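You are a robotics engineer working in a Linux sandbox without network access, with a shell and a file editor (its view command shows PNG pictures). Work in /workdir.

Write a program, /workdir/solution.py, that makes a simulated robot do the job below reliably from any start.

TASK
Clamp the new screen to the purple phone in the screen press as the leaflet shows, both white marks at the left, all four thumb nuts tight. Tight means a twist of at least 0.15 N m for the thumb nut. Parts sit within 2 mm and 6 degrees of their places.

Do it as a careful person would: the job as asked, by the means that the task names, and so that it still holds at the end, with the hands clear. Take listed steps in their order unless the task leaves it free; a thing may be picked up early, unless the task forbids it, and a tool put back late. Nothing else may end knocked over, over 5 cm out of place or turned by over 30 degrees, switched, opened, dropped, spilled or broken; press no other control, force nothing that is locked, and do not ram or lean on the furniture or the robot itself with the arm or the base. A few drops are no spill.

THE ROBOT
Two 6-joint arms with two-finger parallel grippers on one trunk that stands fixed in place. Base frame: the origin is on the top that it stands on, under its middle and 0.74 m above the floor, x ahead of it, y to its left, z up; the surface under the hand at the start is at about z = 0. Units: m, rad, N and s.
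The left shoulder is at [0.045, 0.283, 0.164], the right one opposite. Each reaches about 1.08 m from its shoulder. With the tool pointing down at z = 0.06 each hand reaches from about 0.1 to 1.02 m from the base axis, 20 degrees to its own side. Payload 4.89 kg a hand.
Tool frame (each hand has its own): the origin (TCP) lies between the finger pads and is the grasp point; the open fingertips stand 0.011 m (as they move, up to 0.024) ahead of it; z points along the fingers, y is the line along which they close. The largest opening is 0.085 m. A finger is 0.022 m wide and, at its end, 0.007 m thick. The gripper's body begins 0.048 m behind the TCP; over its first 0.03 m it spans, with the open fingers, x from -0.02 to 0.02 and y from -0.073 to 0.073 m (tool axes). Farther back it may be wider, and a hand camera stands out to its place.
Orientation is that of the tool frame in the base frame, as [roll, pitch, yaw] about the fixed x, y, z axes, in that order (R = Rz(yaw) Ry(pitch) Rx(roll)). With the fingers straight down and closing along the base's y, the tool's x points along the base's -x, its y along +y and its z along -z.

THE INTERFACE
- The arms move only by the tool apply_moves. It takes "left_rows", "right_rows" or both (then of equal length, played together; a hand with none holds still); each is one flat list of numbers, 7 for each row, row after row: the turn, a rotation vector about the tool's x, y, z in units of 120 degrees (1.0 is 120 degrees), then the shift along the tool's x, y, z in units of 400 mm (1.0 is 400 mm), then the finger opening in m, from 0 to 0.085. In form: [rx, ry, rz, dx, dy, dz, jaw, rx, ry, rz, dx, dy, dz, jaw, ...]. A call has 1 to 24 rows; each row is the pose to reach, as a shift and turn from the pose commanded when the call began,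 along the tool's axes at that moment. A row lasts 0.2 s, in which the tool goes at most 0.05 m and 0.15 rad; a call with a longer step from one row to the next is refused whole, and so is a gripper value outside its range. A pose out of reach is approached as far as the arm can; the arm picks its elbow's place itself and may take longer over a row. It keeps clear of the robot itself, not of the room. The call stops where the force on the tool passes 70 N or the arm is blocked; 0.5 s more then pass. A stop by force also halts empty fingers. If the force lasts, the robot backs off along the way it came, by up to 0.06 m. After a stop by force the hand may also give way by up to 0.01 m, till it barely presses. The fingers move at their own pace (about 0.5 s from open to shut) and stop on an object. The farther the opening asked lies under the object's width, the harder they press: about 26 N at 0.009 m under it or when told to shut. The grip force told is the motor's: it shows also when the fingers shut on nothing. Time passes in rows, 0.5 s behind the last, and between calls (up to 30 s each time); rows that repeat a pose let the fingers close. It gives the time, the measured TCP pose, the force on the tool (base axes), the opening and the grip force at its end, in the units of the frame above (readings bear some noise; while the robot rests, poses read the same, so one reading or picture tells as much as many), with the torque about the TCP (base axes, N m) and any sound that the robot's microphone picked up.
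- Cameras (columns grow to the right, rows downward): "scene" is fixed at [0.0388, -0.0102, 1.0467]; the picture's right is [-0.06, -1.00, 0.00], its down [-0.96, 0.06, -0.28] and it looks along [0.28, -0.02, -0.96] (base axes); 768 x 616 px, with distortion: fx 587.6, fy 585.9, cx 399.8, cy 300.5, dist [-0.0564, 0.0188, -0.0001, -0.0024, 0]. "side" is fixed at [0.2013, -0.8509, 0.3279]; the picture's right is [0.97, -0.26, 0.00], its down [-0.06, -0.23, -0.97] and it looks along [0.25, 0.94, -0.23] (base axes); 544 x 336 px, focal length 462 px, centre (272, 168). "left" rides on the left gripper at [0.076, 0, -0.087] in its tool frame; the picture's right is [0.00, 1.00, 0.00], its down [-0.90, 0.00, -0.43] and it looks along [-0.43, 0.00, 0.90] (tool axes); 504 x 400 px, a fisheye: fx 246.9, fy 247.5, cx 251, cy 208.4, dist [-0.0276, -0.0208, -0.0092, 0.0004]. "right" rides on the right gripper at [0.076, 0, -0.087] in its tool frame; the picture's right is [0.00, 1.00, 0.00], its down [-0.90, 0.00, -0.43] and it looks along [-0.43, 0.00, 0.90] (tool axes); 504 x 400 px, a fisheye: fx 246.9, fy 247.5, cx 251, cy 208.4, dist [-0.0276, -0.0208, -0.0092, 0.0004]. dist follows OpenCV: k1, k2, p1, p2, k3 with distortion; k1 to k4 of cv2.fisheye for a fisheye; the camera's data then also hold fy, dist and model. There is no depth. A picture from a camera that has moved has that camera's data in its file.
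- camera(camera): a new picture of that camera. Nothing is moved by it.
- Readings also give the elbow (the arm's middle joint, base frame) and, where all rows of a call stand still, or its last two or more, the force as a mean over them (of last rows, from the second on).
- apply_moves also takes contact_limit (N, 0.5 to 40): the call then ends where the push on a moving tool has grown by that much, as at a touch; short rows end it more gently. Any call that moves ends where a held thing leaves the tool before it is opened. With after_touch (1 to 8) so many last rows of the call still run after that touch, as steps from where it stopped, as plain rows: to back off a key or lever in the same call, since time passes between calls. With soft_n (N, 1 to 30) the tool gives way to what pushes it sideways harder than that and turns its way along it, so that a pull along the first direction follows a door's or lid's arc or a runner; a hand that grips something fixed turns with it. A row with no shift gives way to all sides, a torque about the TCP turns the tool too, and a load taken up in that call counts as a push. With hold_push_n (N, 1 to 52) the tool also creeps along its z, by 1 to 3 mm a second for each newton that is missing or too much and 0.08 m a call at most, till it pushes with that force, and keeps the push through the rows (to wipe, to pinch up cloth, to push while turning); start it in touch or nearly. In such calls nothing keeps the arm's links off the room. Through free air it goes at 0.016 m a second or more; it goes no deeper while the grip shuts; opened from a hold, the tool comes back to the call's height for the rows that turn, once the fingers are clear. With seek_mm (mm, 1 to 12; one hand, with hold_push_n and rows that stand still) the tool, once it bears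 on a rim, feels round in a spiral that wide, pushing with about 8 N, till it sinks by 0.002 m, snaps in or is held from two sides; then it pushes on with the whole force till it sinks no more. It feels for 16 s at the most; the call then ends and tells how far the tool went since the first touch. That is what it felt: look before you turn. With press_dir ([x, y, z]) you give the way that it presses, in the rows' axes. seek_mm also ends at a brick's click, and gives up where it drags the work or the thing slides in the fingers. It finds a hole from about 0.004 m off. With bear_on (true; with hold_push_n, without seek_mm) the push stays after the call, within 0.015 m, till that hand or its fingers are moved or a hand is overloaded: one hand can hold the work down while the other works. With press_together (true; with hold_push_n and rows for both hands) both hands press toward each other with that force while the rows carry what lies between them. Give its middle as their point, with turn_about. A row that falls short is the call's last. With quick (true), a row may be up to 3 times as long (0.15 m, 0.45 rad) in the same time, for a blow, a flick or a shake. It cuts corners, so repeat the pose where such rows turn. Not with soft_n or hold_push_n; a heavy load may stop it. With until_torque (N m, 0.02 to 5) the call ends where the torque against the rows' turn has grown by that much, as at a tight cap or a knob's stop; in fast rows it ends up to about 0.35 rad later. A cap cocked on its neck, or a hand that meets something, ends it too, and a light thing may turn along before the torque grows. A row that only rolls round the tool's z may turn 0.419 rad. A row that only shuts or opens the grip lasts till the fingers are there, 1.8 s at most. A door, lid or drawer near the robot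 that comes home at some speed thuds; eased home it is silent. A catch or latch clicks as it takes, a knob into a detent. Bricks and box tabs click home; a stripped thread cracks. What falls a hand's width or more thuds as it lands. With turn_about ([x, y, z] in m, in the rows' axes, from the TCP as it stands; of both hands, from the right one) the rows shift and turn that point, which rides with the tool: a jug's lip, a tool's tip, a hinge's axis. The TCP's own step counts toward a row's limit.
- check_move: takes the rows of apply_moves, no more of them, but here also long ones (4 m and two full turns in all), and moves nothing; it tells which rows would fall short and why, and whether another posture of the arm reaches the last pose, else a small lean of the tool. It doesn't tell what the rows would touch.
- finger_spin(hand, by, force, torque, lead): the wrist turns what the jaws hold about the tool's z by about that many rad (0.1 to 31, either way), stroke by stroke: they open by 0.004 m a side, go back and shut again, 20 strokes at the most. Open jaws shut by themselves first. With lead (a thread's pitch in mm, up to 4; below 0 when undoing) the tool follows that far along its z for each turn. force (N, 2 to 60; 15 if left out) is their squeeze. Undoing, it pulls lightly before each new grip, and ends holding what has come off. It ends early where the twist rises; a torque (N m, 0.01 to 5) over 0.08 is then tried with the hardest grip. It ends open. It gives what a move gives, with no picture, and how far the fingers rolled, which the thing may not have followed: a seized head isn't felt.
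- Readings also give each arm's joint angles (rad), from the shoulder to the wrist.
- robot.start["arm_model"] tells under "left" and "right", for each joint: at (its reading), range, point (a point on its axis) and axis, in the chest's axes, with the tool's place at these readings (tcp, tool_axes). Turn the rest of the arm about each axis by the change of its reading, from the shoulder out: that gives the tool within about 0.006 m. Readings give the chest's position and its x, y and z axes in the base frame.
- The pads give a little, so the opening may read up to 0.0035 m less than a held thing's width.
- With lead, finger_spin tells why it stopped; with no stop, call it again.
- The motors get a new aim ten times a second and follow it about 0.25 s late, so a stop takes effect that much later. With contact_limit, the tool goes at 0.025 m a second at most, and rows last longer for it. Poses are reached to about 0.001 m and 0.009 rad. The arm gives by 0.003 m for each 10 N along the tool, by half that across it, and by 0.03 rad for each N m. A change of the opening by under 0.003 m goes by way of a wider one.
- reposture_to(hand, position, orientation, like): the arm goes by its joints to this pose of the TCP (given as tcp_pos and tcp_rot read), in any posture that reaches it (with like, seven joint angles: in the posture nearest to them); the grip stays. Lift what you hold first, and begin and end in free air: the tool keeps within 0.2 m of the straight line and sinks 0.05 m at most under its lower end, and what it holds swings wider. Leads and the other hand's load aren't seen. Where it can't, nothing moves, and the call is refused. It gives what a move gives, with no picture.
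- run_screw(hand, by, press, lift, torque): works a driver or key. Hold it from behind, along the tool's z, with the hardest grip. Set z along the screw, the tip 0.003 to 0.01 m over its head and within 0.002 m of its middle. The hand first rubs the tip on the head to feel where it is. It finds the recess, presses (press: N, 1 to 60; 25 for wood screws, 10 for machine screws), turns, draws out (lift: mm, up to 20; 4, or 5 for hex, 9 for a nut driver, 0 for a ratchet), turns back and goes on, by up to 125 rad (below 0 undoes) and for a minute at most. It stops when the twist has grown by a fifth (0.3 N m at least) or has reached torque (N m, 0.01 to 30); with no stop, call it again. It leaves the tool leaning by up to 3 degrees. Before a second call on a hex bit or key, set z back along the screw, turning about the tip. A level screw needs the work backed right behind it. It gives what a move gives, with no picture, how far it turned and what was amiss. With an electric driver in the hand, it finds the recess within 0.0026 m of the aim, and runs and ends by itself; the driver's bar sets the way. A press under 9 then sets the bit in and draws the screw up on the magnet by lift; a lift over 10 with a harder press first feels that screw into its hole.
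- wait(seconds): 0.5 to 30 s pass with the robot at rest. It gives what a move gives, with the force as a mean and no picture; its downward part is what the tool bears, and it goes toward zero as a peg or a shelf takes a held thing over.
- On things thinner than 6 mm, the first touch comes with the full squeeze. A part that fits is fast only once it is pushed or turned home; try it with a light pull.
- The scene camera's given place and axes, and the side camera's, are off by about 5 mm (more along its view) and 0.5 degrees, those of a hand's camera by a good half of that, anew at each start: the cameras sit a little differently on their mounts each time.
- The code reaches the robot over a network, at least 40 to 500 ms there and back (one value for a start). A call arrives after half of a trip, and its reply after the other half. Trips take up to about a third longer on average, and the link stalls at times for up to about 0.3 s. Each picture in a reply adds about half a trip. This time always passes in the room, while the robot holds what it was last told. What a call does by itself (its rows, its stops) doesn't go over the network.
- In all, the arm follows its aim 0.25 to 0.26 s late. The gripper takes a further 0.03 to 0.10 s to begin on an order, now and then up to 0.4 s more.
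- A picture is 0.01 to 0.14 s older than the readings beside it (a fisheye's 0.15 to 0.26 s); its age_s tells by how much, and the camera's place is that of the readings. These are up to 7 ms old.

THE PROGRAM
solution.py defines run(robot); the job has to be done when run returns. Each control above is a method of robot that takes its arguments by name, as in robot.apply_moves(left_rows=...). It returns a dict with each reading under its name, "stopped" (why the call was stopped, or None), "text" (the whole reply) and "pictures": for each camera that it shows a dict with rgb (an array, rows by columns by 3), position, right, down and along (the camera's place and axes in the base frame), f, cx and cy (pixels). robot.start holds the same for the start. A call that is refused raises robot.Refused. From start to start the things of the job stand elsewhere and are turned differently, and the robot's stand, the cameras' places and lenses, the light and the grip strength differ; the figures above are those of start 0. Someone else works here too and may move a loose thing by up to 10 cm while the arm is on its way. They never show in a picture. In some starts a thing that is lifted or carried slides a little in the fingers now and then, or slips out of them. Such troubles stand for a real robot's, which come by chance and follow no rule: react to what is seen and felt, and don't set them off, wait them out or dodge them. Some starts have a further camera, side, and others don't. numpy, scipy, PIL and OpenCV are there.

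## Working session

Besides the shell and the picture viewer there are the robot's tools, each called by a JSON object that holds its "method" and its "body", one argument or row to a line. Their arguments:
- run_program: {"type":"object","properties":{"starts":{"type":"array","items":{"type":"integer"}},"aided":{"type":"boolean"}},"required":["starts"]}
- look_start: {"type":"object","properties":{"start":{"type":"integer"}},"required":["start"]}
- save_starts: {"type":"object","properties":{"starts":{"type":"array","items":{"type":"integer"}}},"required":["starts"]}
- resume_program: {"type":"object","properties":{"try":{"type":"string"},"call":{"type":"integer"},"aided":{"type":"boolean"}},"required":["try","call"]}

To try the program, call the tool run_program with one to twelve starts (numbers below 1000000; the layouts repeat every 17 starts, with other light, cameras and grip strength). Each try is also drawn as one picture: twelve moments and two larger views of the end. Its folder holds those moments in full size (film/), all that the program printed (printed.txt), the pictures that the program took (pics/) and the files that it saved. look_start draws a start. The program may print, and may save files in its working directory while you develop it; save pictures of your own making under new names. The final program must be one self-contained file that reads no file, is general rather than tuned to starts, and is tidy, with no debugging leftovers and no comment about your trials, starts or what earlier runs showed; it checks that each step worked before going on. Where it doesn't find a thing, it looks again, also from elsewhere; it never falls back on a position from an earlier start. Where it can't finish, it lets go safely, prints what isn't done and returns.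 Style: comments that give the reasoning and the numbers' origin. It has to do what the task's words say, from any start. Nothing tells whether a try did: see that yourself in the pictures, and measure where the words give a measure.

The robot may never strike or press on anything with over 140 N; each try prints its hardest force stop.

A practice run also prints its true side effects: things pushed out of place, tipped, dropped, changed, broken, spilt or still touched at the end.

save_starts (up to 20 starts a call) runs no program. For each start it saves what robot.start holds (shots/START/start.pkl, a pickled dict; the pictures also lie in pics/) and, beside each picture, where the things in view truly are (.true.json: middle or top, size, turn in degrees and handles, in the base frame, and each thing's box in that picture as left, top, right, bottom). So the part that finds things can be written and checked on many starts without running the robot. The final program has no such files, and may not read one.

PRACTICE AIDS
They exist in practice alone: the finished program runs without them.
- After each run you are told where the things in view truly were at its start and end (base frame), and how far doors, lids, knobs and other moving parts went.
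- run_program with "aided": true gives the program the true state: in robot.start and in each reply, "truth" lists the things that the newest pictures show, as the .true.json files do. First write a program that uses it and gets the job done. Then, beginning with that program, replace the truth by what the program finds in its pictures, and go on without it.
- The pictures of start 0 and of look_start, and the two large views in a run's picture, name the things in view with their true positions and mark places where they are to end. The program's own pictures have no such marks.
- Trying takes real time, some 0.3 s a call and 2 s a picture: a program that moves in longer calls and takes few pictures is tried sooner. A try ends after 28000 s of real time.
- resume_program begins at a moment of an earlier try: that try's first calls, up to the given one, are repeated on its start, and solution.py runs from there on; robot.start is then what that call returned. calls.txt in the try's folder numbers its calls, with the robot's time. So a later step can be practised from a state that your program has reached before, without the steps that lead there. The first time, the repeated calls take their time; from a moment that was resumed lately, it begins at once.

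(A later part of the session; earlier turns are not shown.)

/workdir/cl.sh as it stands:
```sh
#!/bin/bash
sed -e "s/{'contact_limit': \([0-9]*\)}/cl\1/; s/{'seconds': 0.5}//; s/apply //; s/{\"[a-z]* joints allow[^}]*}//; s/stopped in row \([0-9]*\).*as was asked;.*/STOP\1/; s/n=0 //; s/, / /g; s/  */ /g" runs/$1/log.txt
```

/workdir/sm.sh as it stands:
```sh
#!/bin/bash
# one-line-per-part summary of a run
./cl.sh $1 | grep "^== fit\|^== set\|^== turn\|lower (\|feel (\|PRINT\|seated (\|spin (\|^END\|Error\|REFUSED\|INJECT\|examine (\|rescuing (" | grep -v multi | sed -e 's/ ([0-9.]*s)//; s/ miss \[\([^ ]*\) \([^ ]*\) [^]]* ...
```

{"method": "run_program", "body": {
  "starts": [10,11,12,13,14,15],
  "aided": true
}}

```text
start 10: the program ran to its end; ended at 600 s after 265 calls; force stops 0; side effects: none; picture: runs/021_start10/film.png
truly, at the start (base frame, m): screen press middle [0.31, 0.0, 0.032], turned -90.0 degrees; screenless phone middle [0.234, 0.239, 0.016], turned -86.0 degrees; new screen middle [0.332, 0.235, 0.013], turned -90.0 degrees; silicone pad middle [0.238, -0.235, 0.014], turned -90.0 degrees; pressure plate middle [0.332, -0.24, 0.016], turned -93.0 degrees; clamp bar middle [0.166, -0.064, 0.005], turned 1.0 degrees; clamp bar middle [0.458, 0.035, 0.005], turned 175.0 degrees; rubber buffer middle [0.358, 0.345, 0.005], turned -4.0 degrees; rubber buffer middle [0.415, 0.249, 0.005], turned 23.0 degrees; rubber buffer middle [0.459, 0.231, 0.005], turned 90.0 degrees; rubber buffer middle [0.411, 0.055, 0.005], turned 91.0 degrees; thumb nut middle [0.435, -0.086, 0.007], turned -80.0 degrees; thumb nut middle [0.434, -0.143, 0.007], turned -83.0 degrees; thumb nut middle [0.46, -0.216, 0.007], turned 89.0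 degrees; thumb nut middle [0.425, -0.379, 0.007], turned 19.0 degrees; lid middle [0.621, -0.37, 0.116], turned -94.0 degrees
truly, at the end (base frame, m): screen press middle [0.31, 0.0, 0.032], turned -90.0 degrees; screenless phone middle [0.31, 0.0, 0.018], turned -90.0 degrees; new screen middle [0.049, 0.214, 0.001], turned 47.0 degrees; silicone pad middle [0.238, -0.235, 0.014], turned -90.0 degrees; pressure plate middle [0.332, -0.24, 0.016], turned -93.0 degrees; clamp bar middle [0.166, -0.064, 0.005], turned 1.0 degrees; clamp bar middle [0.458, 0.035, 0.005], turned 175.0 degrees; rubber buffer middle [0.358, 0.345, 0.005], turned -4.0 degrees; rubber buffer middle [0.415, 0.249, 0.005], turned 23.0 degrees; rubber buffer middle [0.459, 0.231, 0.005], turned 90.0 degrees; rubber buffer middle [0.411, 0.055, 0.005], turned 91.0 degrees; thumb nut middle [0.435, -0.086, 0.007], turned -80.0 degrees; thumb nut middle [0.434, -0.143, 0.007], turned -83.0 degrees; thumb nut middle [0.46, -0.216, 0.007], turned 89.0 degrees; thumb nut middle [0.425, -0.379, 0.007], turned 19.0 degrees
Trouble: the phone slipped out of the fingers
Trouble: the screen's edges aren't those of one that lies flat
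Trouble: the fingers shut to 0.0002 m, which is not the width of the screen
Trouble: the fingers shut to 0.0003 m, which is not the width of the screen
Trouble: no clear way for the right arm
Trouble: no clear way for the right arm
Trouble: the fingers shut to 0.0002 m, which is not the width of the screen
Trouble: no clear way for the right arm
Trouble: no clear way for the right arm
Giving up: 8 tries failed. Not done: fit the screen (1 to go), fit the pad (1 to go), fit the plate (1 to go), tighten the nuts.

start 11: the program ran to its end; ended at 718 s after 305 calls; force stops 0; side effects: none; picture: runs/021_start11/film.png
truly, at the start (base frame, m): screen press middle [0.36, -0.05, 0.032], turned -90.0 degrees; screenless phone middle [0.288, 0.185, 0.016], turned -90.0 degrees; new screen middle [0.382, 0.185, 0.013], turned -90.0 degrees; silicone pad middle [0.284, -0.28, 0.014], turned -93.0 degrees; pressure plate middle [0.382, -0.285, 0.016], turned -90.0 degrees; clamp bar middle [0.137, 0.148, 0.005], turned -19.0 degrees; clamp bar middle [0.357, -0.177, 0.005], turned 88.0 degrees; rubber buffer middle [0.519, 0.315, 0.005], turned -80.0 degrees; rubber buffer middle [0.464, 0.139, 0.005], turned 161.0 degrees; rubber buffer middle [0.239, 0.302, 0.005], turned 20.0 degrees; rubber buffer middle [0.233, 0.041, 0.005], turned 176.0 degrees; thumb nut middle [0.469, -0.051, 0.007], turned 75.0 degrees; thumb nut middle [0.481, -0.104, 0.007], turned -76.0 degrees; thumb nut middle [0.458, -0.231, 0.007], turned -52.0 degrees; thumb nut middle [0.465, -0.309, 0.007], turned 57.0 degrees; lid middle [0.672, -0.42, 0.116], turned -94.0 degrees
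truly, at the end (base frame, m): screen press middle [0.36, -0.05, 0.032], turned -90.0 degrees; screenless phone middle [0.36, -0.05, 0.018], turned -90.0 degrees; new screen middle [0.135, -0.134, 0.001], turned -134.0 degrees; silicone pad middle [0.284, -0.28, 0.014], turned -93.0 degrees; pressure plate middle [0.382, -0.285, 0.016], turned -90.0 degrees; clamp bar middle [0.137, 0.148, 0.005], turned -19.0 degrees; clamp bar middle [0.357, -0.177, 0.005], turned 88.0 degrees; rubber buffer middle [0.519, 0.315, 0.005], turned -80.0 degrees; rubber buffer middle [0.464, 0.139, 0.005], turned 161.0 degrees; rubber buffer middle [0.239, 0.302, 0.005], turned 20.0 degrees; rubber buffer middle [0.233, 0.041, 0.005], turned 176.0 degrees; thumb nut middle [0.469, -0.051, 0.007], turned 75.0 degrees; thumb nut middle [0.481, -0.104, 0.007], turned -76.0 degrees; thumb nut middle [0.458, -0.231, 0.007], turned -52.0 degrees; thumb nut middle [0.465, -0.309, 0.007], turned 57.0 degrees; spot lamp middle [0.3, -0.512, 0.034], turned -90.0 degrees
Trouble: the phone slipped out of the fingers
Trouble: the screen slipped out of the fingers
Trouble: the fingers shut to 0.0000 m, which is not the width of the screen
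Trouble: the screen slipped out of the fingers
Trouble: no arm can grip the screen
Trouble: the fingers shut to 0.0000 m, which is not the width of the screen
Trouble: the fingers shut to 0.0359 m, which is not the width of the screen
Trouble: the fingers shut to 0.0000 m, which is not the width of the screen
Trouble: the fingers shut to 0.0000 m, which is not the width of the screen
Giving up: 8 tries failed. Not done: fit the screen (1 to go), fit the pad (1 to go), fit the plate (1 to go), tighten the nuts.

start 12: the program ran to its end; ended at 806 s after 325 calls; force stops 1, the hardest at 70 N; side effects: none; picture: runs/021_start12/film.png
truly, at the start (base frame, m): screen press middle [0.286, 0.135, 0.032], turned -92.0 degrees; screenless phone middle [0.236, 0.332, 0.016], turned -91.0 degrees; new screen middle [0.332, 0.335, 0.013], turned -90.0 degrees; silicone pad middle [0.238, -0.135, 0.014], turned -90.0 degrees; pressure plate middle [0.332, -0.135, 0.016], turned -90.0 degrees; clamp bar middle [0.26, 0.463, 0.005], turned -43.0 degrees; clamp bar middle [0.124, 0.171, 0.005], turned 60.0 degrees; rubber buffer middle [0.406, 0.232, 0.005], turned 170.0 degrees; rubber buffer middle [0.39, 0.033, 0.005], turned -93.0 degrees; rubber buffer middle [0.464, 0.1, 0.005], turned -154.0 degrees; rubber buffer middle [0.393, 0.298, 0.005], turned 119.0 degrees; thumb nut middle [0.451, 0.139, 0.007], turned 89.0 degrees; thumb nut middle [0.445, 0.049, 0.007], turned -8.0 degrees; thumb nut middle [0.434, -0.053, 0.007], turned -75.0 degrees; thumb nut middle [0.419, -0.215, 0.007], turned 123.0 degrees; leaflet middle [0.591, 0.1, 0.133], turned -90.0 degrees
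truly, at the end (base frame, m): screen press middle [0.286, 0.135, 0.032], turned -92.0 degrees; screenless phone middle [0.286, 0.134, 0.018], turned -92.0 degrees; new screen middle [0.394, 0.211, 0.012], turned -75.0 degrees; silicone pad middle [0.238, -0.135, 0.014], turned -90.0 degrees; pressure plate middle [0.332, -0.135, 0.016], turned -90.0 degrees; clamp bar middle [0.26, 0.463, 0.005], turned -43.0 degrees; clamp bar middle [0.124, 0.171, 0.005], turned 60.0 degrees; rubber buffer middle [0.39, 0.033, 0.005], turned -93.0 degrees; rubber buffer middle [0.464, 0.1, 0.005], turned -154.0 degrees; rubber buffer middle [0.385, 0.299, 0.005], turned 96.0 degrees; thumb nut middle [0.451, 0.139, 0.007], turned 89.0 degrees; thumb nut middle [0.445, 0.049, 0.007], turned -8.0 degrees; thumb nut middle [0.434, -0.053, 0.007], turned -75.0 degrees; thumb nut middle [0.419, -0.215, 0.007], turned 123.0 degrees; lid middle [0.621, -0.27, 0.116], turned -94.0 degrees; takeaway cup middle [0.62, -0.27, 0.056], turned -94.0 degrees
Trouble: the phone slipped out of the fingers
Trouble: the screen slipped out of the fingers
Trouble: the fingers shut to 0.0003 m, which is not the width of the screen
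Trouble: the fingers shut to 0.0003 m, which is not the width of the screen
Trouble: the fingers shut to 0.0001 m, which is not the width of the screen
Trouble: the screen slipped out of the fingers
Trouble: the screen slipped out of the fingers
Trouble: the screen slipped out of the fingers
Trouble: no arm can grip the screen
Giving up: 8 tries failed. Not done: fit the screen (1 to go), fit the pad (1 to go), fit the plate (1 to go), tighten the nuts.

start 13: the program ran to its end; ended at 450 s after 198 calls; force stops 0; side effects: none; picture: runs/021_start13/film.png
truly, at the start (base frame, m): screen press middle [0.32, 0.087, 0.032], turned -97.0 degrees; screenless phone middle [0.241, 0.34, 0.016], turned -89.0 degrees; new screen middle [0.332, 0.335, 0.013], turned -90.0 degrees; silicone pad middle [0.238, -0.135, 0.014], turned -90.0 degrees; pressure plate middle [0.332, -0.135, 0.016], turned -90.0 degrees; clamp bar middle [0.1, 0.125, 0.005], turned 56.0 degrees; clamp bar middle [0.131, 0.01, 0.005], turned -7.0 degrees; rubber buffer middle [0.048, 0.211, 0.005], turned -84.0 degrees; rubber buffer middle [0.315, 0.48, 0.005], turned -38.0 degrees; rubber buffer middle [0.433, 0.178, 0.005], turned -151.0 degrees; rubber buffer middle [0.482, 0.396, 0.005], turned -18.0 degrees; thumb nut middle [0.438, 0.016, 0.007], turned -53.0 degrees; thumb nut middle [0.454, -0.137, 0.007], turned 96.0 degrees; thumb nut middle [0.518, -0.179, 0.007], turned -55.0 degrees; thumb nut middle [0.459, -0.246, 0.007], turned -28.0 degrees; lid middle [0.621, -0.27, 0.116], turned -94.0 degrees
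truly, at the end (base frame, m): screen press middle [0.32, 0.087, 0.032], turned -97.0 degrees; screenless phone middle [0.32, 0.087, 0.018], turned -97.0 degrees; new screen middle [0.367, 0.264, 0.008], turned -98.0 degrees; silicone pad middle [0.238, -0.135, 0.014], turned -90.0 degrees; pressure plate middle [0.332, -0.135, 0.016], turned -90.0 degrees; clamp bar middle [0.1, 0.125, 0.005], turned 56.0 degrees; clamp bar middle [0.131, 0.01, 0.005], turned -7.0 degrees; rubber buffer middle [0.048, 0.211, 0.005], turned -84.0 degrees; rubber buffer middle [0.315, 0.48, 0.005], turned -38.0 degrees; rubber buffer middle [0.433, 0.178, 0.005], turned -151.0 degrees; rubber buffer middle [0.482, 0.396, 0.005], turned -18.0 degrees; thumb nut middle [0.438, 0.016, 0.007], turned -53.0 degrees; thumb nut middle [0.454, -0.137, 0.007], turned 96.0 degrees; thumb nut middle [0.518, -0.179, 0.007], turned -55.0 degrees; thumb nut middle [0.459, -0.246, 0.007], turned -28.0 degrees; leaflet middle [0.581, 0.115, 0.133], turned -89.0 degrees
Trouble: the phone slipped out of the fingers
Trouble: the screen slipped out of the fingers
Trouble: no arm can grip the screen
Trouble: no arm can grip the screen
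Trouble: no arm can grip the screen
Trouble: no arm can grip the screen
Trouble: no arm can grip the screen
Trouble: no arm can grip the screen
Trouble: no arm can grip the screen
Giving up: 8 tries failed. Not done: fit the screen (1 to go), fit the pad (1 to go), fit the plate (1 to go), tighten the nuts.

start 14: the program ran to its end; ended at 1230 s after 653 calls; force stops 0; side effects: none; picture: runs/021_start14/film.png
truly, at the start (base frame, m): screen press middle [0.32, 0.071, 0.032], turned -105.0 degrees; screenless phone middle [0.289, 0.277, 0.016], turned -89.0 degrees; new screen middle [0.382, 0.285, 0.013], turned -90.0 degrees; silicone pad middle [0.288, -0.185, 0.014], turned -90.0 degrees; pressure plate middle [0.382, -0.185, 0.016], turned -90.0 degrees; clamp bar middle [0.162, 0.221, 0.005], turned 162.0 degrees; clamp bar middle [0.123, -0.021, 0.005], turned 136.0 degrees; rubber buffer middle [0.415, 0.203, 0.007], turned -39.0 degrees; rubber buffer middle [0.135, 0.332, 0.005], turned -153.0 degrees; rubber buffer middle [0.164, 0.129, 0.005], turned -18.0 degrees; rubber buffer middle [0.466, 0.153, 0.005], turned -77.0 degrees; thumb nut middle [0.473, 0.016, 0.007], turned 63.0 degrees; thumb nut middle [0.42, -0.062, 0.007], turned 21.0 degrees; thumb nut middle [0.484, -0.062, 0.007], turned -67.0 degrees; thumb nut middle [0.484, -0.187, 0.007], turned 84.0 degrees; lid middle [0.671, -0.32, 0.116], turned -94.0 degrees
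truly, at the end (base frame, m): screen press middle [0.342, 0.069, 0.032], turned -119.0 degrees; screenless phone middle [0.342, 0.068, 0.018], turned -119.0 degrees; silicone pad middle [0.342, 0.069, 0.025], turned -119.0 degrees; pressure plate middle [0.342, 0.069, 0.031], turned -119.0 degrees; clamp bar middle [0.36, 0.1, 0.04], turned 61.0 degrees; clamp bar middle [0.325, 0.037, 0.04], turned 61.0 degrees; rubber buffer middle [0.366, 0.015, 0.05], turned 29.0 degrees; rubber buffer middle [0.285, 0.059, 0.05], turned -22.0 degrees; rubber buffer middle [0.319, 0.123, 0.05], turned -65.0 degrees; rubber buffer middle [0.399, 0.078, 0.05], turned -78.0 degrees; thumb nut middle [0.285, 0.06, 0.067], turned 105.0 degrees; thumb nut middle [0.32, 0.123, 0.067], turned 50.0 degrees; thumb nut middle [0.4, 0.078, 0.067], turned -67.0 degrees; thumb nut middle [0.365, 0.015, 0.067], turned 103.0 degrees; leaflet middle [0.63, 0.078, 0.133], turned -91.0 degrees; wash bottle middle [0.65, 0.549, 0.105], turned -120.0 degrees
Trouble: the screen slipped out of the fingers
Trouble: the fingers shut to 0.0000 m, which is not the width of the bar
Trouble: the buffer met something on its way down
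Trouble: the buffer's edges aren't those of one that lies flat
Trouble: the fingers met something on their way down
Trouble: the fingers met something on their way down
Trouble: the fingers met something on their way down
Trouble: the fingers met something on their way down
Trouble: the fingers met something on their way down

start 15: the program ran to its end; ended at 944 s after 399 calls; force stops 1, the hardest at 70 N; side effects: none; picture: runs/021_start15/film.png
truly, at the start (base frame, m): screen press middle [0.367, 0.033, 0.032], turned -92.0 degrees; screenless phone middle [0.289, 0.283, 0.016], turned -85.0 degrees; new screen middle [0.382, 0.285, 0.013], turned -90.0 degrees; silicone pad middle [0.288, -0.178, 0.014], turned -83.0 degrees; pressure plate middle [0.382, -0.192, 0.016], turned -93.0 degrees; clamp bar middle [0.187, -0.01, 0.005], turned -144.0 degrees; clamp bar middle [0.12, 0.172, 0.005], turned -33.0 degrees; rubber buffer middle [0.261, 0.166, 0.005], turned 20.0 degrees; rubber buffer middle [0.462, 0.091, 0.005], turned -97.0 degrees; rubber buffer middle [0.505, 0.089, 0.005], turned 166.0 degrees; rubber buffer middle [0.323, 0.408, 0.005], turned -140.0 degrees; thumb nut middle [0.505, -0.06, 0.007], turned 94.0 degrees; thumb nut middle [0.467, -0.136, 0.007], turned 136.0 degrees; thumb nut middle [0.517, -0.227, 0.007], turned -170.0 degrees; thumb nut middle [0.471, -0.196, 0.007], turned 6.0 degrees; lid middle [0.671, -0.32, 0.116], turned -94.0 degrees
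truly, at the end (base frame, m): screen press middle [0.367, 0.033, 0.032], turned -92.0 degrees; screenless phone middle [0.367, 0.033, 0.018], turned -93.0 degrees; new screen middle [0.272, -0.029, 0.01], turned -59.0 degrees; silicone pad middle [0.288, -0.178, 0.014], turned -83.0 degrees; pressure plate middle [0.382, -0.192, 0.016], turned -93.0 degrees; clamp bar middle [0.188, -0.009, 0.005], turned -143.0 degrees; clamp bar middle [0.12, 0.172, 0.005], turned -33.0 degrees; rubber buffer middle [0.261, 0.166, 0.005], turned 20.0 degrees; rubber buffer middle [0.462, 0.091, 0.005], turned -97.0 degrees; rubber buffer middle [0.505, 0.089, 0.005], turned 166.0 degrees; rubber buffer middle [0.323, 0.408, 0.005], turned -140.0 degrees; thumb nut middle [0.505, -0.06, 0.007], turned 94.0 degrees; thumb nut middle [0.467, -0.136, 0.007], turned 136.0 degrees; thumb nut middle [0.517, -0.227, 0.007], turned -170.0 degrees; thumb nut middle [0.471, -0.196, 0.007], turned 6.0 degrees; wash bottle middle [0.65, 0.549, 0.105], turned -120.0 degrees
Trouble: the phone slipped out of the fingers
Trouble: the screen slipped out of the fingers
Trouble: the fingers shut to 0.0350 m, which is not the width of the screen
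Trouble: the screen slipped out of the fingers
Trouble: the fingers shut to 0.0238 m, which is not the width of the screen
Trouble: the screen slipped out of the fingers
Trouble: no arm can grip the screen
Trouble: no arm can grip the screen
Trouble: no arm can grip the screen
Giving up: 8 tries failed. Not done: fit the screen (1 to go), fit the pad (1 to go), fit the plate (1 to go), tighten the nuts.
```

```bash
cd /workdir; for s in 10 11 12 13 15; do echo "--- $s"; ./sm.sh 021_start$s | grep "^screen" | sed 's/ which is not the width of the screen//; s/the fingers //; s/ slipped out of the fingers/ slip/' | cut -c1-400; done; echo; ./sm.sh 021_start14 | cut -c1-330 | grep -v "^nut"
```

```text
--- 10
screen!! the screen's edges aren't those of one that lies flat
screen X[312.1 239.5 11.8] -78.9 tilt 13.8 askewT | true [0.2 -0.5 0.2] yaw -79.0 tilt 167 R1.93 right lean -0.00 roll -0.24 open 0.070 at [ 0. 0. 18.3] directF SET  X[111.4 93.0 1.8] -0.9 tilt 180.0 askewT | true [-0.4 0.0 0.2] yaw 0.0 tilt 180 R7.88 right lean 0.92 roll 0.00 open 0.070 at [18.3 -0. 54.1] directF SET  X[63.1 196.6 -0.3] 44.8 tilt 0.0 askewF | true [-0.1 0.4 0.3] yaw 45.0 tilt 0!!
screen X[55.4 206.5 -0.1] 46.0 tilt 0.0 askewF | true [-0.4 -0.5 0.1] yaw 46.0 tilt 0!! shut to 0.0003 m
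screen X[49.0 212.4 -0.3] 46.6 tilt 0.0 askewF | true [0.0 -0.4 0.3] yaw 47.0 tilt 0!! no clear way for the right arm
screen X[49.2 212.2 -0.1] 46.5 tilt 0.0 askewF | true [-0.2 -0.2 0.1] yaw 47.0 tilt 0!! no clear way for the right arm
screen X[49.3 212.2 -0.1] 46.6 tilt 0.0 askewF | true [-0.3 -0.2 0.1] yaw 47.0 tilt 0!! shut to 0.0002 m
screen X[48.8 213.9 -0.1] 47.3 tilt 0.0 askewF | true [0.2 0.1 0.1] yaw 47.0 tilt 0!! no clear way for the right arm
screen X[48.9 213.9 -0.1] 47.3 tilt 0.0 askewF | true [0.1 0.1 0.1] yaw 47.0 tilt 0!! no clear way for the right armPRINT Giving up: 8 tries failed. Not done: fit the screen (1 to go) fit the pad (1 to go) fit the plate (1 to go) tighten the nuts.
--- 11
screen INJ 0.141!! the screen slip
screen X[397.1 81.2 22.6] -85.0 tilt 9.5 askewT | true [-0.1 -0.3 0.4] yaw -85.0 tilt 10 R0.05 left lean 0.00 roll 0.01 open 0.070 at [ 0. 0. 12.8] directF SET  X[104.2 -103.4 0.0] 0.1 tilt 0.0 askewF | true [-0.2 0.4 -0.0] yaw 0.0 tilt 0!! shut to 0.0000 m
screen X[104.3 -86.2 -0.2] -0.1 tilt 0.0 askewF | true [-0.3 0.2 0.2] yaw 0.0 tilt 0 INJ 0.059!! the screen slip
screen X[297.5 -51.8 5.3] -163.8 tilt 21.5 askewT | true [1.6 -0.8 9.8] yaw -164.0 tilt 13 rescuing none!! no arm can grip the screen
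screen X[298.6 -52.9 14.5] -163.9 tilt 13.1 askewT | true [0.6 -0.1 0.5] yaw -164.0 tilt 13 R0.89 left lean -0.00 roll 0.06 open 0.070 at [-29.3 0. 9.3] directF SET  X[103.9 -104.5 -0.1] -134.9 tilt 0.0 askewF | true [0.1 -0.5 0.1] yaw -135.0 tilt 0!! shut to 0.0000 m
screen X[104.9 -105.5 -0.1] -133.9 tilt 0.0 askewF | true [0.1 -0.5 0.1] yaw -134.0 tilt 0!! shut to 0.0359 m
screen X[115.2 -116.2 -0.1] -133.6 tilt 0.0 askewF | true [-0.2 0.2 0.1] yaw -133.0 tilt 0!! shut to 0.0000 m
screen X[127.5 -126.5 -0.1] -134.2 tilt 0.0 askewF | true [-0.5 0.5 0.1] yaw -134.0 tilt 0!! shut to 0.0000 mPRINT Giving up: 8 tries failed. Not done: fit the screen (1 to go) fit the pad (1 to go) fit the plate (1 to go) tighten the nuts.
--- 12
screen INJ 0.096!! the screen slip
screen X[365.4 240.6 12.1] -83.7 tilt 7.1 askewT | true [0.5 0.4 -0.1] yaw -84.0 tilt 7 R0.32 left lean 0.00 roll 0.12 open 0.070 at [-15. -0. 13.1] directF SET  X[478.9 418.4 -0.1] 0.1 tilt 0.0 askewF | true [0.1 -0.4 0.1] yaw 0.0 tilt 0!! shut to 0.0003 m
screen X[478.5 457.7 -0.2] 0.6 tilt 0.0 askewF | true [0.5 0.3 0.2] yaw 1.0 tilt 0!! shut to 0.0003 m
screen X[478.4 501.5 -0.1] -0.6 tilt 0.0 askewF | true [-0.4 -0.5 0.1] yaw 0.0 tilt 0!! shut to 0.0001 m
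screen X[477.5 492.0 -0.1] 0.3 tilt 0.0 askewF | true [0.5 0.0 0.1] yaw 0.0 tilt 0 INJ 0.188!! the screen slip
screen X[429.9 284.4 6.5] 125.1 tilt 10.6 askewT | true [-0.1 -0.5 0.5] yaw -55.0 tilt 10 R1.91 left lean -0.00 roll 0.18 open 0.070 at [-0. 0. 18.3] directF SET  X[477.8 419.4 0.1] -44.9 tilt 0.0 askewF | true [0.2 -0.4 -0.1] yaw -45.0 tilt 0 INJ 0.140!! the screen slip
screen X[392.8 230.9 8.9] 105.7 tilt 16.3 askewT | true [0.5 0.2 0.1] yaw -74.0 tilt 15 R1.85 left lean 0.00 roll 0.28 open 0.070 at [15. 0. 18.8] directF!! the screen slip
screen X[393.9 210.8 10.5] 104.7 tilt 23.2 askewT | true [-0.3 0.1 0.6] yaw -75.0 tilt 23 rescuing none!! no arm can grip the screenPRINT Giving up: 8 tries failed. Not done: fit the screen (1 to go) fit the pad (1 to go) fit the plate (1 to go) tighten the nuts.
--- 13
screen INJ 0.182!! the screen slip
screen X[366.5 263.7 6.7] 81.7 tilt 15.8 askewT | true [0.2 0.4 0.3] yaw -98.0 tilt 15 rescuing none!! no arm can grip the screen
screen X[366.5 263.5 6.6] 81.7 tilt 15.6 askewT | true [0.2 0.5 0.4] yaw -98.0 tilt 15 rescuing none!! no arm can grip the screen
screen X[366.6 263.7 6.6] -98.3 tilt 15.7 askewT | true [0.2 0.4 0.4] yaw -98.0 tilt 15 rescuing none!! no arm can grip the screen
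screen X[366.5 263.6 6.6] -98.4 tilt 15.8 askewT | true [0.2 0.4 0.4] yaw -98.0 tilt 15 rescuing none!! no arm can grip the screen
screen X[366.7 263.6 6.5] -98.3 tilt 15.7 askewT | true [0.1 0.5 0.6] yaw -98.0 tilt 15 rescuing none!! no arm can grip the screen
screen X[366.5 263.5 6.9] -98.3 tilt 15.9 askewT | true [0.2 0.5 0.1] yaw -98.0 tilt 15 rescuing none!! no arm can grip the screen
screen X[366.5 263.5 6.8] 81.7 tilt 15.9 askewT | true [0.2 0.5 0.2] yaw -98.0 tilt 15 rescuing none!! no arm can grip the screenPRINT Giving up: 8 tries failed. Not done: fit the screen (1 to go) fit the pad (1 to go) fit the plate (1 to go) tighten the nuts.
--- 15
screen INJ 0.106!! the screen slip
screen X[393.4 150.4 20.1] -86.9 tilt 15.7 askewT | true [-0.4 0.3 -0.0] yaw -87.0 tilt 15 R0.05 left lean 0.00 roll 0.04 open 0.070 at [-0. 0. 12.8] directF SET  Xnone Xnone Xnone Xnone Xnone Xnone Xnone Xnone Xnone Xnone X[132.4 -108.5 -0.3] -0.2 tilt 0.0 askewF | true [-0.4 0.5 0.3] yaw 0.0 tilt 0!! shut to 0.0350 m
screen X[132.7 -98.0 -0.1] 0.6 tilt 0.0 askewF | true [0.3 -0.0 0.1] yaw 1.0 tilt 0!! the screen slip
screen X[134.4 -74.9 -0.3] -0.3 tilt 0.0 askewF | true [-0.4 -0.1 0.3] yaw 0.0 tilt 0!! shut to 0.0238 m
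screen X[133.9 -75.2 -0.3] 0.2 tilt 0.0 askewF | true [0.1 0.2 0.3] yaw 0.0 tilt 0 INJ 0.091!! the screen slip
screen X[272.3 -28.8 7.8] -58.6 tilt 19.1 askewT | true [-0.1 -0.1 1.3] yaw -59.0 tilt 19 rescuing none!! no arm can grip the screen
screen X[272.4 -28.4 8.1] 121.4 tilt 19.0 askewT | true [-0.2 -0.4 0.9] yaw -59.0 tilt 19 rescuing none!! no arm can grip the screen
screen X[272.4 -28.6 8.4] 121.2 tilt 19.2 askewT | true [-0.2 -0.2 0.6] yaw -59.0 tilt 19 rescuing none!! no arm can grip the screenPRINT Giving up: 8 tries failed. Not done: fit the screen (1 to go) fit the pad (1 to go) fit the plate (1 to go) tighten the nuts.


phone L9.0(0.1,-0.5) F-0.0(1.4,0.6) v[1.3 0.2 0.3] s0.99
screen INJ 0.043!! the screen slipped out of the fingers
screen X[363.4 153.3 26.3] -126.1 tilt 20.7 askewT | true [-0.5 -0.7 -0.3] yaw -126.0 tilt 20 R0.16 left lean 0.00 roll -0.13 open 0.070 at [ 0. -0. 12.8] directF SET  X[137.3 -154.6 -0.1] 45.2 tilt 0.0 askewF | true [-0.3 0.6 0.1] yaw 45.0 tilt 0 L0.8(-0.7,0.0) v[-1.4 0.8 0.1] s0.14 v[0.4 0.8 -0.0] s1.00 v[-1.5 0.1 0.1] s0.14 v
pad L-0.0(-0.0,-0.4) v[-0.6 0.4 0.6] s1.00
plate L-0.6(0.1,0.0) v[-0.3 -0.6 0.2] s0.81
bar L-0.5(-0.1,0.2) v[0.2 0.6 -0.2] s0.97
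bar!! the fingers shut to 0.0000 m which is not the width of the bar
bar X[180.7 -26.0 -0.1] -133.4 tilt 0.0 askewF | true [-0.7 0.0 0.1] yaw 137.0 tilt 0 L-0.1(-0.6,0.1) v[0.1 1.4 -0.2] s0.97
buffer L-0.7(0.1,0.2) v[0.2 -1.5 -0.0] s0.56
buffer L5.3(0.5,0.3) F3.0(-0.6,0.1)!! the buffer met something on its way down SET 
buffer!! the buffer's edges aren't those of one that lies flat
buffer X[430.9 45.2 8.9] -118.6 tilt 90.0 askewT | true [-0.5 -0.6 -0.9] yaw -119.0 tilt 90 R1.77 right lean -0.35 roll -0.00 open 0.032 at [ 0. -0. 20.2] directF!! the fingers met something on their way down
buffer X[431.0 44.8 8.9] -119.1 tilt 90.0 askewT | true [-0.6 -0.3 -0.9] yaw -119.0 tilt 90 R1.83 right lean 0.70 roll -0.00 open 0.032 at [-5. -0. 17.2] directF SET  X[415.2 43.0 -0.1] 172.2 tilt 0.0 askewF | true [-0.2 -0.0 0.1] yaw 24.0 tilt 0!! the fingers met something on their way down
buffer X[415.2 43.1 0.0] 11.2 tilt 0.0 askewF | true [-0.2 -0.1 -0.0] yaw 24.0 tilt 0!! the fingers met something on their way down
buffer X[415.4 43.1 -0.1] 105.8 tilt 0.0 askewF | true [-0.4 -0.1 0.1] yaw 24.0 tilt 0!! the fingers met something on their way down
buffer X[415.2 43.1 -0.1] -81.4 tilt 0.0 askewF | true [-0.2 -0.1 0.1] yaw 24.0 tilt 0!! the fingers met something on their way down
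buffer X[466.1 152.3 -0.0] -82.6 tilt 0.0 askewF | true [-0.1 0.7 0.0] yaw -77.0 tilt 0 L-1.7(0.2,-0.1) v[-0.5 -0.2 -0.0] s0.52
buffer X[415.3 43.1 -0.1] 147.1 tilt 0.0 askewF | true [-0.3 -0.1 0.1] yaw 24.0 tilt 0 L-1.0(0.1,0.2) v[-0.2 0.8 -0.0] s1.00
buffer Xnone X[134.9 332.2 0.0] -139.0 tilt 0.0 askewF | true [0.1 -0.2 -0.0] yaw -153.0 tilt 0 L18.7(-0.0,0.8) F-2.7(4.1,-1.1) v[0.5 -0.6 0.1] s0.65
END 1818
```

```bash
cd /workdir && for s in 11 12 15 14; do echo "--- $s"; ./cl.sh 021_start$s | awk '/picking.*screen/{n=9} n>0{print; n--}' | grep -v "camera\|wait\|measure\|notice" | sed 's/r=\[\([^ ]*\) \([^ ]*\) [^]]*\]/r=\1,\2/; s/^#[0-9]* t=[0-9.]* //' | cut -c1-150 | grep -v "115\.[0-9]\]\|11[34]\.[0-9]\]" | tail -n +2 | head -34; done
```

```text
--- 11
 picking (0.1s) screen 0.12 left lean 0.00 roll -0.00 open 0.070 at [-0. -0. 17.8] direct True
l n=16 cl6 p=[382.2 189.3 37.3] r=-3.14,-0.002 F=[-0.8 0.1 -0.6] T=[-0.02 0.0 0.02] gap=0.0703 0.1 
l n=1 p=[382.6 187.3 36.5] r=-3.14,-0.002 F=[-0.2 0.3 0.7] T=[-0.02 0.01 0.0] gap=0.0703 0.0 
l n=2 cl6 p=[381.7 188.0 32.0] r=-3.14,0.007 F=[-0.6 -0.3 -0.3] T=[0.0 -0.02 -0.02] gap=0.0703 0.1 
l n=1 p=[382.8 187.0 29.9] r=-3.14,-0.002 F=[1.0 -0.1 0.1] T=[0.0 0.03 -0.01] gap=0.0703 0.0 
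l n=1 p=[382.6 188.4 30.9] r=-3.14,-0.002 F=[-0.6 -0.3 0.6] T=[-0.03 -0.01 0.01] gap=0.0705 0.0 
l n=2 p=[382.6 188.3 30.8] r=-3.14,-0.002 F=[0.6 0.2 -0.2] T=[0.03 0.01 -0.03] gap=0.0561 24.1 
 picking (0.3s) screen 0.78 left lean -0.00 roll 0.00 open 0.070 at [ 0. -0. 17.8] direct True
l n=19 cl6 p=[104.5 -102.3 25.3] r=3.142,-0.003 F=[0.3 0.6 -0.1] T=[-0.01 0.02 -0.01] gap=0.0703 0.0 
l n=2 cl6 p=[103.9 -103.4 18.4] r=3.14,0.005 F=[-0.4 0.3 0.4] T=[0.0 0.0 0.01] gap=0.0703 0.1 
l n=2 p=[104.0 -105.3 25.7] r=-3.14,0.006 F=[-0.5 1.3 17.6] T=[0.01 0.04 0.02] gap=0.0 13.9 
l n=2 p=[103.9 -105.2 26.2] r=-3.14,0.006 F=[-0.1 -0.4 0.2] T=[0.01 0.02 -0.03] gap=0.07 0.0 
PRINT Trouble: the fingers shut to 0.0000 m which is not the width of the screen
== recover 
l n=3 p=[103.5 -104.3 29.6] r=-3.14,0.006 F=[0.5 -0.1 -0.2] T=[-0.01 -0.02 0.01] gap=0.07 0.1 
 picking (0.3s) screen 1.15 left lean -0.30 roll -0.00 open 0.070 at [ 6.8 0. 19. ] direct True
l n=19 cl6 p=[105.5 -86.6 27.8] r=-3.14,0.3 F=[-0.1 0.2 0.5] T=[0.0 0.0 -0.01] gap=0.0701 0.0 
l n=2 cl6 p=[103.8 -86.3 21.3] r=-3.141,0.298 F=[-0.1 0.0 0.0] T=[-0.02 0.02 0.01] gap=0.0701 0.1 
l n=2 p=[103.3 -86.5 22.4] r=-3.14,0.298 F=[-0.7 0.0 3.8] T=[0.05 0.01 -0.04] gap=0.056 24.2 
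 picking (0.2s) screen 0.75 left lean 0.00 roll 0.00 open 0.070 at [-0. -0. 17.8] direct True
l n=19 cl6 p=[104.4 -104.3 25.2] r=-3.14,-0.002 F=[0.0 -0.6 0.3] T=[0.0 0.0 0.03] gap=0.0698 0.1 
l n=2 cl6 p=[103.5 -105.3 19.0] r=3.142,-0.002 F=[0.6 -0.2 -0.9] T=[0.04 0.01 0.0] gap=0.0698 0.1 
l n=1 p=[103.5 -105.3 19.1] r=3.142,-0.002 F=[0.7 -0.1 -0.6] T=[0.0 0.01 -0.02] gap=0.0698 0.1 
l n=1 p=[104.0 -104.7 18.3] r=3.142,-0.002 F=[-1.2 0.0 0.3] T=[0.0 -0.03 -0.03] gap=0.0698 0.1 
l n=2 p=[103.8 -105.4 25.8] r=3.133,0.003 F=[-1.4 3.6 18.7] T=[0.11 0.01 -0.01] gap=0.0 7.8 
l n=2 p=[103.7 -105.2 26.5] r=3.135,0.002 F=[-0.3 -0.2 0.6] T=[-0.01 0.01 0.01] gap=0.0698 0.0 
PRINT Trouble: the fingers shut to 0.0000 m which is not the width of the screen
 picking (0.2s) screen 0.69 left lean -0.00 roll 0.00 open 0.070 at [-0. 0. 17.8] direct True
l n=19 cl6 p=[105.3 -105.5 24.7] r=3.138,0.0 F=[-0.7 0.4 0.5] T=[-0.02 0.0 0.01] gap=0.0699 0.0 
l n=2 cl6 p=[105.1 -104.6 18.1] r=3.138,0.0 F=[-0.1 -0.3 -0.1] T=[0.03 0.01 0.0] gap=0.0699 0.0 
l n=1 p=[105.2 -105.6 19.8] r=3.138,0.0 F=[0.4 0.0 -0.2] T=[-0.01 0.0 -0.01] gap=0.0699 0.0 
l n=1 p=[104.4 -106.0 18.4] r=3.138,0.0 F=[0.2 0.5 -0.6] T=[0.0 -0.02 -0.01] gap=0.0699 0.1 
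l n=2 p=[103.8 -106.4 25.1] r=-3.123,-0.002 F=[-0.7 0.7 12.0] T=[-0.38 -0.35 0.01] gap=0.0359 11.1 
l n=2 p=[103.9 -106.8 26.2] r=-3.123,-0.002 F=[-0.4 0.0 0.7] T=[0.02 0.0 0.03] gap=0.0708 0.0 
--- 12
 picking (0.2s) screen 0.77 left lean -0.00 roll -0.00 open 0.070 at [-0. -0. 17.8] direct True
r n=15 p=[466.9 -130.8 142.1] r=3.138,0.0 F=[0.4 0.2 1.0] T=[0.01 0.02 -0.01] gap=0.0705 0.0 
 picking (0.1s) screen 0.19 left lean 0.00 roll 0.00 open 0.070 at [ 0. 0. 17.8] direct True
l n=16 cl6 p=[334.1 334.8 36.8] r=3.14,0.002 F=[0.1 -0.9 0.1] T=[-0.01 0.01 0.01] gap=0.0702 0.0 
l n=1 p=[332.9 335.8 36.7] r=3.14,0.002 F=[0.1 1.3 -0.3] T=[0.04 0.02 0.02] gap=0.0702 0.0 
l n=2 cl6 p=[332.8 334.9 30.2] r=-3.142,0.002 F=[-0.3 0.6 0.6] T=[0.0 0.01 0.0] gap=0.0702 0.1 
l n=2 p=[332.7 334.8 30.3] r=3.141,-0.007 F=[-0.1 0.4 0.4] T=[0.03 0.0 -0.04] gap=0.0559 34.6 
 picking (0.1s) screen 0.21 left lean -0.00 roll -0.00 open 0.070 at [-0. 0. 17.8] direct True
l n=19 cl6 p=[478.4 420.0 24.2] r=-3.142,0.0 F=[-0.6 0.2 -0.1] T=[-0.03 -0.02 -0.02] gap=0.0705 0.1 
l n=1 p=[479.7 419.0 25.5] r=-3.142,0.0 F=[-0.8 0.4 -0.2] T=[-0.01 0.0 0.04] gap=0.0705 0.0 
l n=2 cl6 p=[478.5 418.0 19.0] r=-3.142,-0.002 F=[0.5 0.4 -0.3] T=[-0.01 -0.04 0.0] gap=0.0705 0.1 
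l n=2 p=[479.2 417.6 25.8] r=-3.14,-0.002 F=[-0.7 -1.5 18.9] T=[0.01 0.04 -0.04] gap=0.0003 25.0 
l n=2 p=[479.1 417.5 26.3] r=-3.14,0.002 F=[0.2 -0.7 0.2] T=[-0.01 0.04 -0.01] gap=0.0704 0.1 
PRINT Trouble: the fingers shut to 0.0003 m which is not the width of the screen
== recover 
 picking (0.1s) screen 0.19 left lean 0.00 roll 0.00 open 0.070 at [-0. -0. 17.8] direct True
l n=19 cl6 p=[478.2 458.9 24.4] r=-3.14,0.0 F=[0.3 -0.5 0.1] T=[0.0 -0.04 0.0] gap=0.0705 0.0 
l n=2 cl6 p=[478.7 458.2 18.1] r=3.135,0.002 F=[-0.8 0.2 -0.4] T=[0.01 0.02 0.0] gap=0.0705 0.0 
l n=2 p=[480.2 457.3 26.3] r=3.121,0.003 F=[-0.4 0.3 0.0] T=[0.0 0.01 0.0] gap=0.0705 0.1 
PRINT Trouble: the fingers shut to 0.0003 m which is not the width of the screen
== recover 
l n=4 p=[480.2 457.2 37.6] r=3.121,0.003 F=[0.2 0.4 -0.3] T=[0.02 0.02 0.0] gap=0.0705 0.0 
 picking (0.1s) screen 0.23 left lean 0.00 roll 0.00 open 0.070 at [-0. 0. 17.8] direct True
l n=19 cl6 p=[479.5 502.5 24.6] r=3.138,-0.002 F=[0.7 0.4 -0.1] T=[0.0 -0.02 -0.03] gap=0.0707 0.1 
l n=2 cl6 p=[477.7 500.6 19.2] r=3.136,-0.002 F=[-0.9 -0.1 -0.5] T=[0.01 0.04 -0.03] gap=0.0707 0.1 
l n=1 p=[478.8 501.7 18.2] r=3.138,-0.002 F=[0.4 0.1 0.2] T=[0.02 0.02 0.01] gap=0.0707 0.2 
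l n=2 p=[480.2 502.3 25.8] r=3.138,0.009 F=[-0.9 0.1 19.0] T=[-0.01 0.11 0.01] gap=0.0001 24.7 
l n=2 p=[480.0 502.3 25.3] r=3.138,0.007 F=[0.3 0.0 -0.7] T=[0.03 -0.03 -0.03] gap=0.0705 0.0 
PRINT Trouble: the fingers shut to 0.0001 m which is not the width of the screen
== recover 
 picking (0.0s) screen 0.25 left lean 0.00 roll -0.00 open 0.070 at [-0. 0. 17.8] direct True
l n=18 cl6 p=[477.4 491.6 25.5] r=3.14,0.0 F=[-0.4 -0.5 0.7] T=[-0.02 0.01 0.0] gap=0.0703 0.0 
l n=2 cl6 p=[477.4 492.5 18.3] r=3.14,0.0 F=[0.2 -0.1 0.0] T=[0.0 0.01 -0.03] gap=0.0703 0.1 
l n=2 p=[477.4 492.8 20.4] r=3.139,0.0 F=[-1.9 -0.2 6.9] T=[-0.03 0.03 -0.01] gap=0.0556 34.8 
--- 15
 picking (0.1s) screen 0.15 left lean 0.00 roll -0.00 open 0.070 at [ 0. 0. 17.8] direct True
l n=16 cl6 p=[381.5 284.7 38.0] r=-3.138,-0.002 F=[0.7 -0.2 -0.7] T=[0.02 0.03 -0.01] gap=0.0701 0.1 
l n=2 cl6 p=[382.1 285.5 30.7] r=3.136,0.0 F=[0.3 -0.3 -1.2] T=[0.01 -0.02 0.0] gap=0.0701 0.0 
l n=2 p=[382.0 285.5 30.6] r=3.138,0.002 F=[-0.5 0.4 1.0] T=[0.01 0.0 -0.01] gap=0.0561 24.4 
 picking (0.1s) screen 0.12 right lean 0.00 roll 0.00 open 0.070 at [ 0. 0. 17.8] direct True
r n=19 cl6 p=[132.3 -108.4 24.4] r=3.138,0.0 F=[0.1 -1.2 -0.3] T=[-0.03 0.01 0.02] gap=0.0704 0.1 
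r n=2 cl6 p=[132.2 -108.6 18.7] r=-3.136,-0.002 F=[-0.1 -0.1 0.0] T=[0.01 -0.01 0.0] gap=0.0704 0.1 
r n=2 p=[133.6 -107.4 25.0] r=-3.141,0.007 F=[-1.8 -2.1 27.5] T=[-0.12 0.09 -0.03] gap=0.035 11.8 
r n=2 p=[133.3 -107.1 25.8] r=-3.14,0.0 F=[-0.6 0.0 -0.4] T=[-0.03 0.0 -0.02] gap=0.071 0.1 
PRINT Trouble: the fingers shut to 0.0350 m which is not the width of the screen
== recover 
r n=4 p=[132.6 -108.5 30.2] r=3.142,0.0 F=[-0.2 0.9 0.3] T=[0.01 -0.03 -0.02] gap=0.071 0.0 
 picking (0.1s) screen 0.14 right lean -0.00 roll -0.00 open 0.070 at [ 0. -0. 17.8] direct True
r n=19 cl6 p=[132.7 -97.7 25.0] r=-3.14,0.003 F=[-1.0 0.5 -0.1] T=[0.0 0.03 0.0] gap=0.0701 0.0 
r n=2 cl6 p=[132.1 -98.4 17.9] r=-3.14,0.003 F=[-0.2 -0.5 -0.4] T=[0.03 0.0 -0.02] gap=0.0701 0.1 
r n=2 p=[133.0 -97.7 21.1] r=-3.131,0.001 F=[1.1 -0.5 8.1] T=[0.28 -0.03 0.01] gap=0.0548 25.1 
 picking (0.1s) screen 0.29 right lean 0.00 roll -0.00 open 0.070 at [-0. -0. 17.8] direct True
r n=19 cl6 p=[134.1 -75.4 24.7] r=3.136,-0.002 F=[0.0 -0.1 -0.1] T=[0.01 -0.02 0.01] gap=0.0706 0.1 
r n=2 cl6 p=[134.5 -74.4 18.9] r=-3.14,-0.003 F=[-0.6 0.2 0.5] T=[-0.03 0.0 0.05] gap=0.0706 0.1 
r n=2 p=[135.4 -74.0 25.8] r=-3.136,-0.002 F=[-1.9 -2.8 21.9] T=[-0.08 0.04 -0.01] gap=0.0238 7.5 
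r n=2 p=[135.0 -73.7 26.1] r=-3.138,-0.002 F=[0.5 1.0 0.3] T=[0.02 -0.03 -0.01] gap=0.0709 0.0 
PRINT Trouble: the fingers shut to 0.0238 m which is not the width of the screen
== recover 
 picking (0.2s) screen 0.44 right lean 0.00 roll 0.00 open 0.070 at [-0. 0. 17.8] direct True
r n=19 cl6 p=[133.7 -75.7 24.6] r=-3.14,-0.005 F=[0.1 -0.4 -0.3] T=[0.03 0.01 -0.02] gap=0.0705 0.1 
r n=2 cl6 p=[133.1 -74.5 18.7] r=-3.136,0.002 F=[0.8 0.4 0.4] T=[-0.02 -0.04 -0.01] gap=0.0705 0.1 
r n=1 p=[134.1 -75.1 18.5] r=-3.138,0.002 F=[-0.8 0.2 -0.1] T=[-0.01 0.02 -0.01] gap=0.0705 0.2 
r n=2 p=[134.1 -75.3 20.1] r=-3.141,0.0 F=[-1.0 -1.5 7.3] T=[-0.04 0.03 0.03] gap=0.0559 24.5 
--- 14
l n=9 p=[375.6 288.0 116.4] r=-3.138,-0.002 F=[0.1 -0.2 -0.2] T=[0.0 0.01 0.0] gap=0.07 0.1 
 picking (0.1s) screen 0.13 left lean -0.00 roll 0.00 open 0.070 at [ 0. 0. 17.8] direct True
l n=16 cl6 p=[382.1 284.9 36.7] r=3.138,-0.002 F=[0.7 0.5 0.6] T=[0.0 -0.05 0.01] gap=0.07 0.1 
l n=2 cl6 p=[380.5 283.8 30.9] r=-3.138,0.004 F=[-0.8 -0.2 0.5] T=[0.02 -0.06 -0.01] gap=0.07 0.0 
l n=1 p=[383.2 284.8 31.0] r=-3.138,0.004 F=[1.4 0.3 0.6] T=[0.0 0.02 -0.03] gap=0.07 0.0 
l n=1 p=[381.9 285.1 31.0] r=-3.138,0.004 F=[0.0 -0.4 0.3] T=[0.01 0.03 0.01] gap=0.07 0.0 
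l n=2 p=[382.0 285.1 31.0] r=-3.138,0.005 F=[0.0 -0.5 0.0] T=[-0.04 -0.01 0.01] gap=0.056 19.1 
 picking (0.1s) screen 0.26 left lean -0.00 roll 0.00 open 0.070 at [ 0. 0. 17.8] direct True
l n=19 cl6 p=[136.9 -155.1 25.1] r=-3.14,0.0 F=[0.5 -0.2 0.4] T=[-0.01 0.0 -0.01] gap=0.07 0.0 
l n=2 cl6 p=[137.5 -154.4 18.6] r=-3.14,0.0 F=[0.3 -0.4 -0.2] T=[0.02 -0.01 -0.02] gap=0.07 0.1 
l n=2 p=[137.6 -154.5 20.2] r=3.14,-0.004 F=[-2.6 1.7 5.5] T=[0.03 -0.01 0.0] gap=0.0555 20.0 
```

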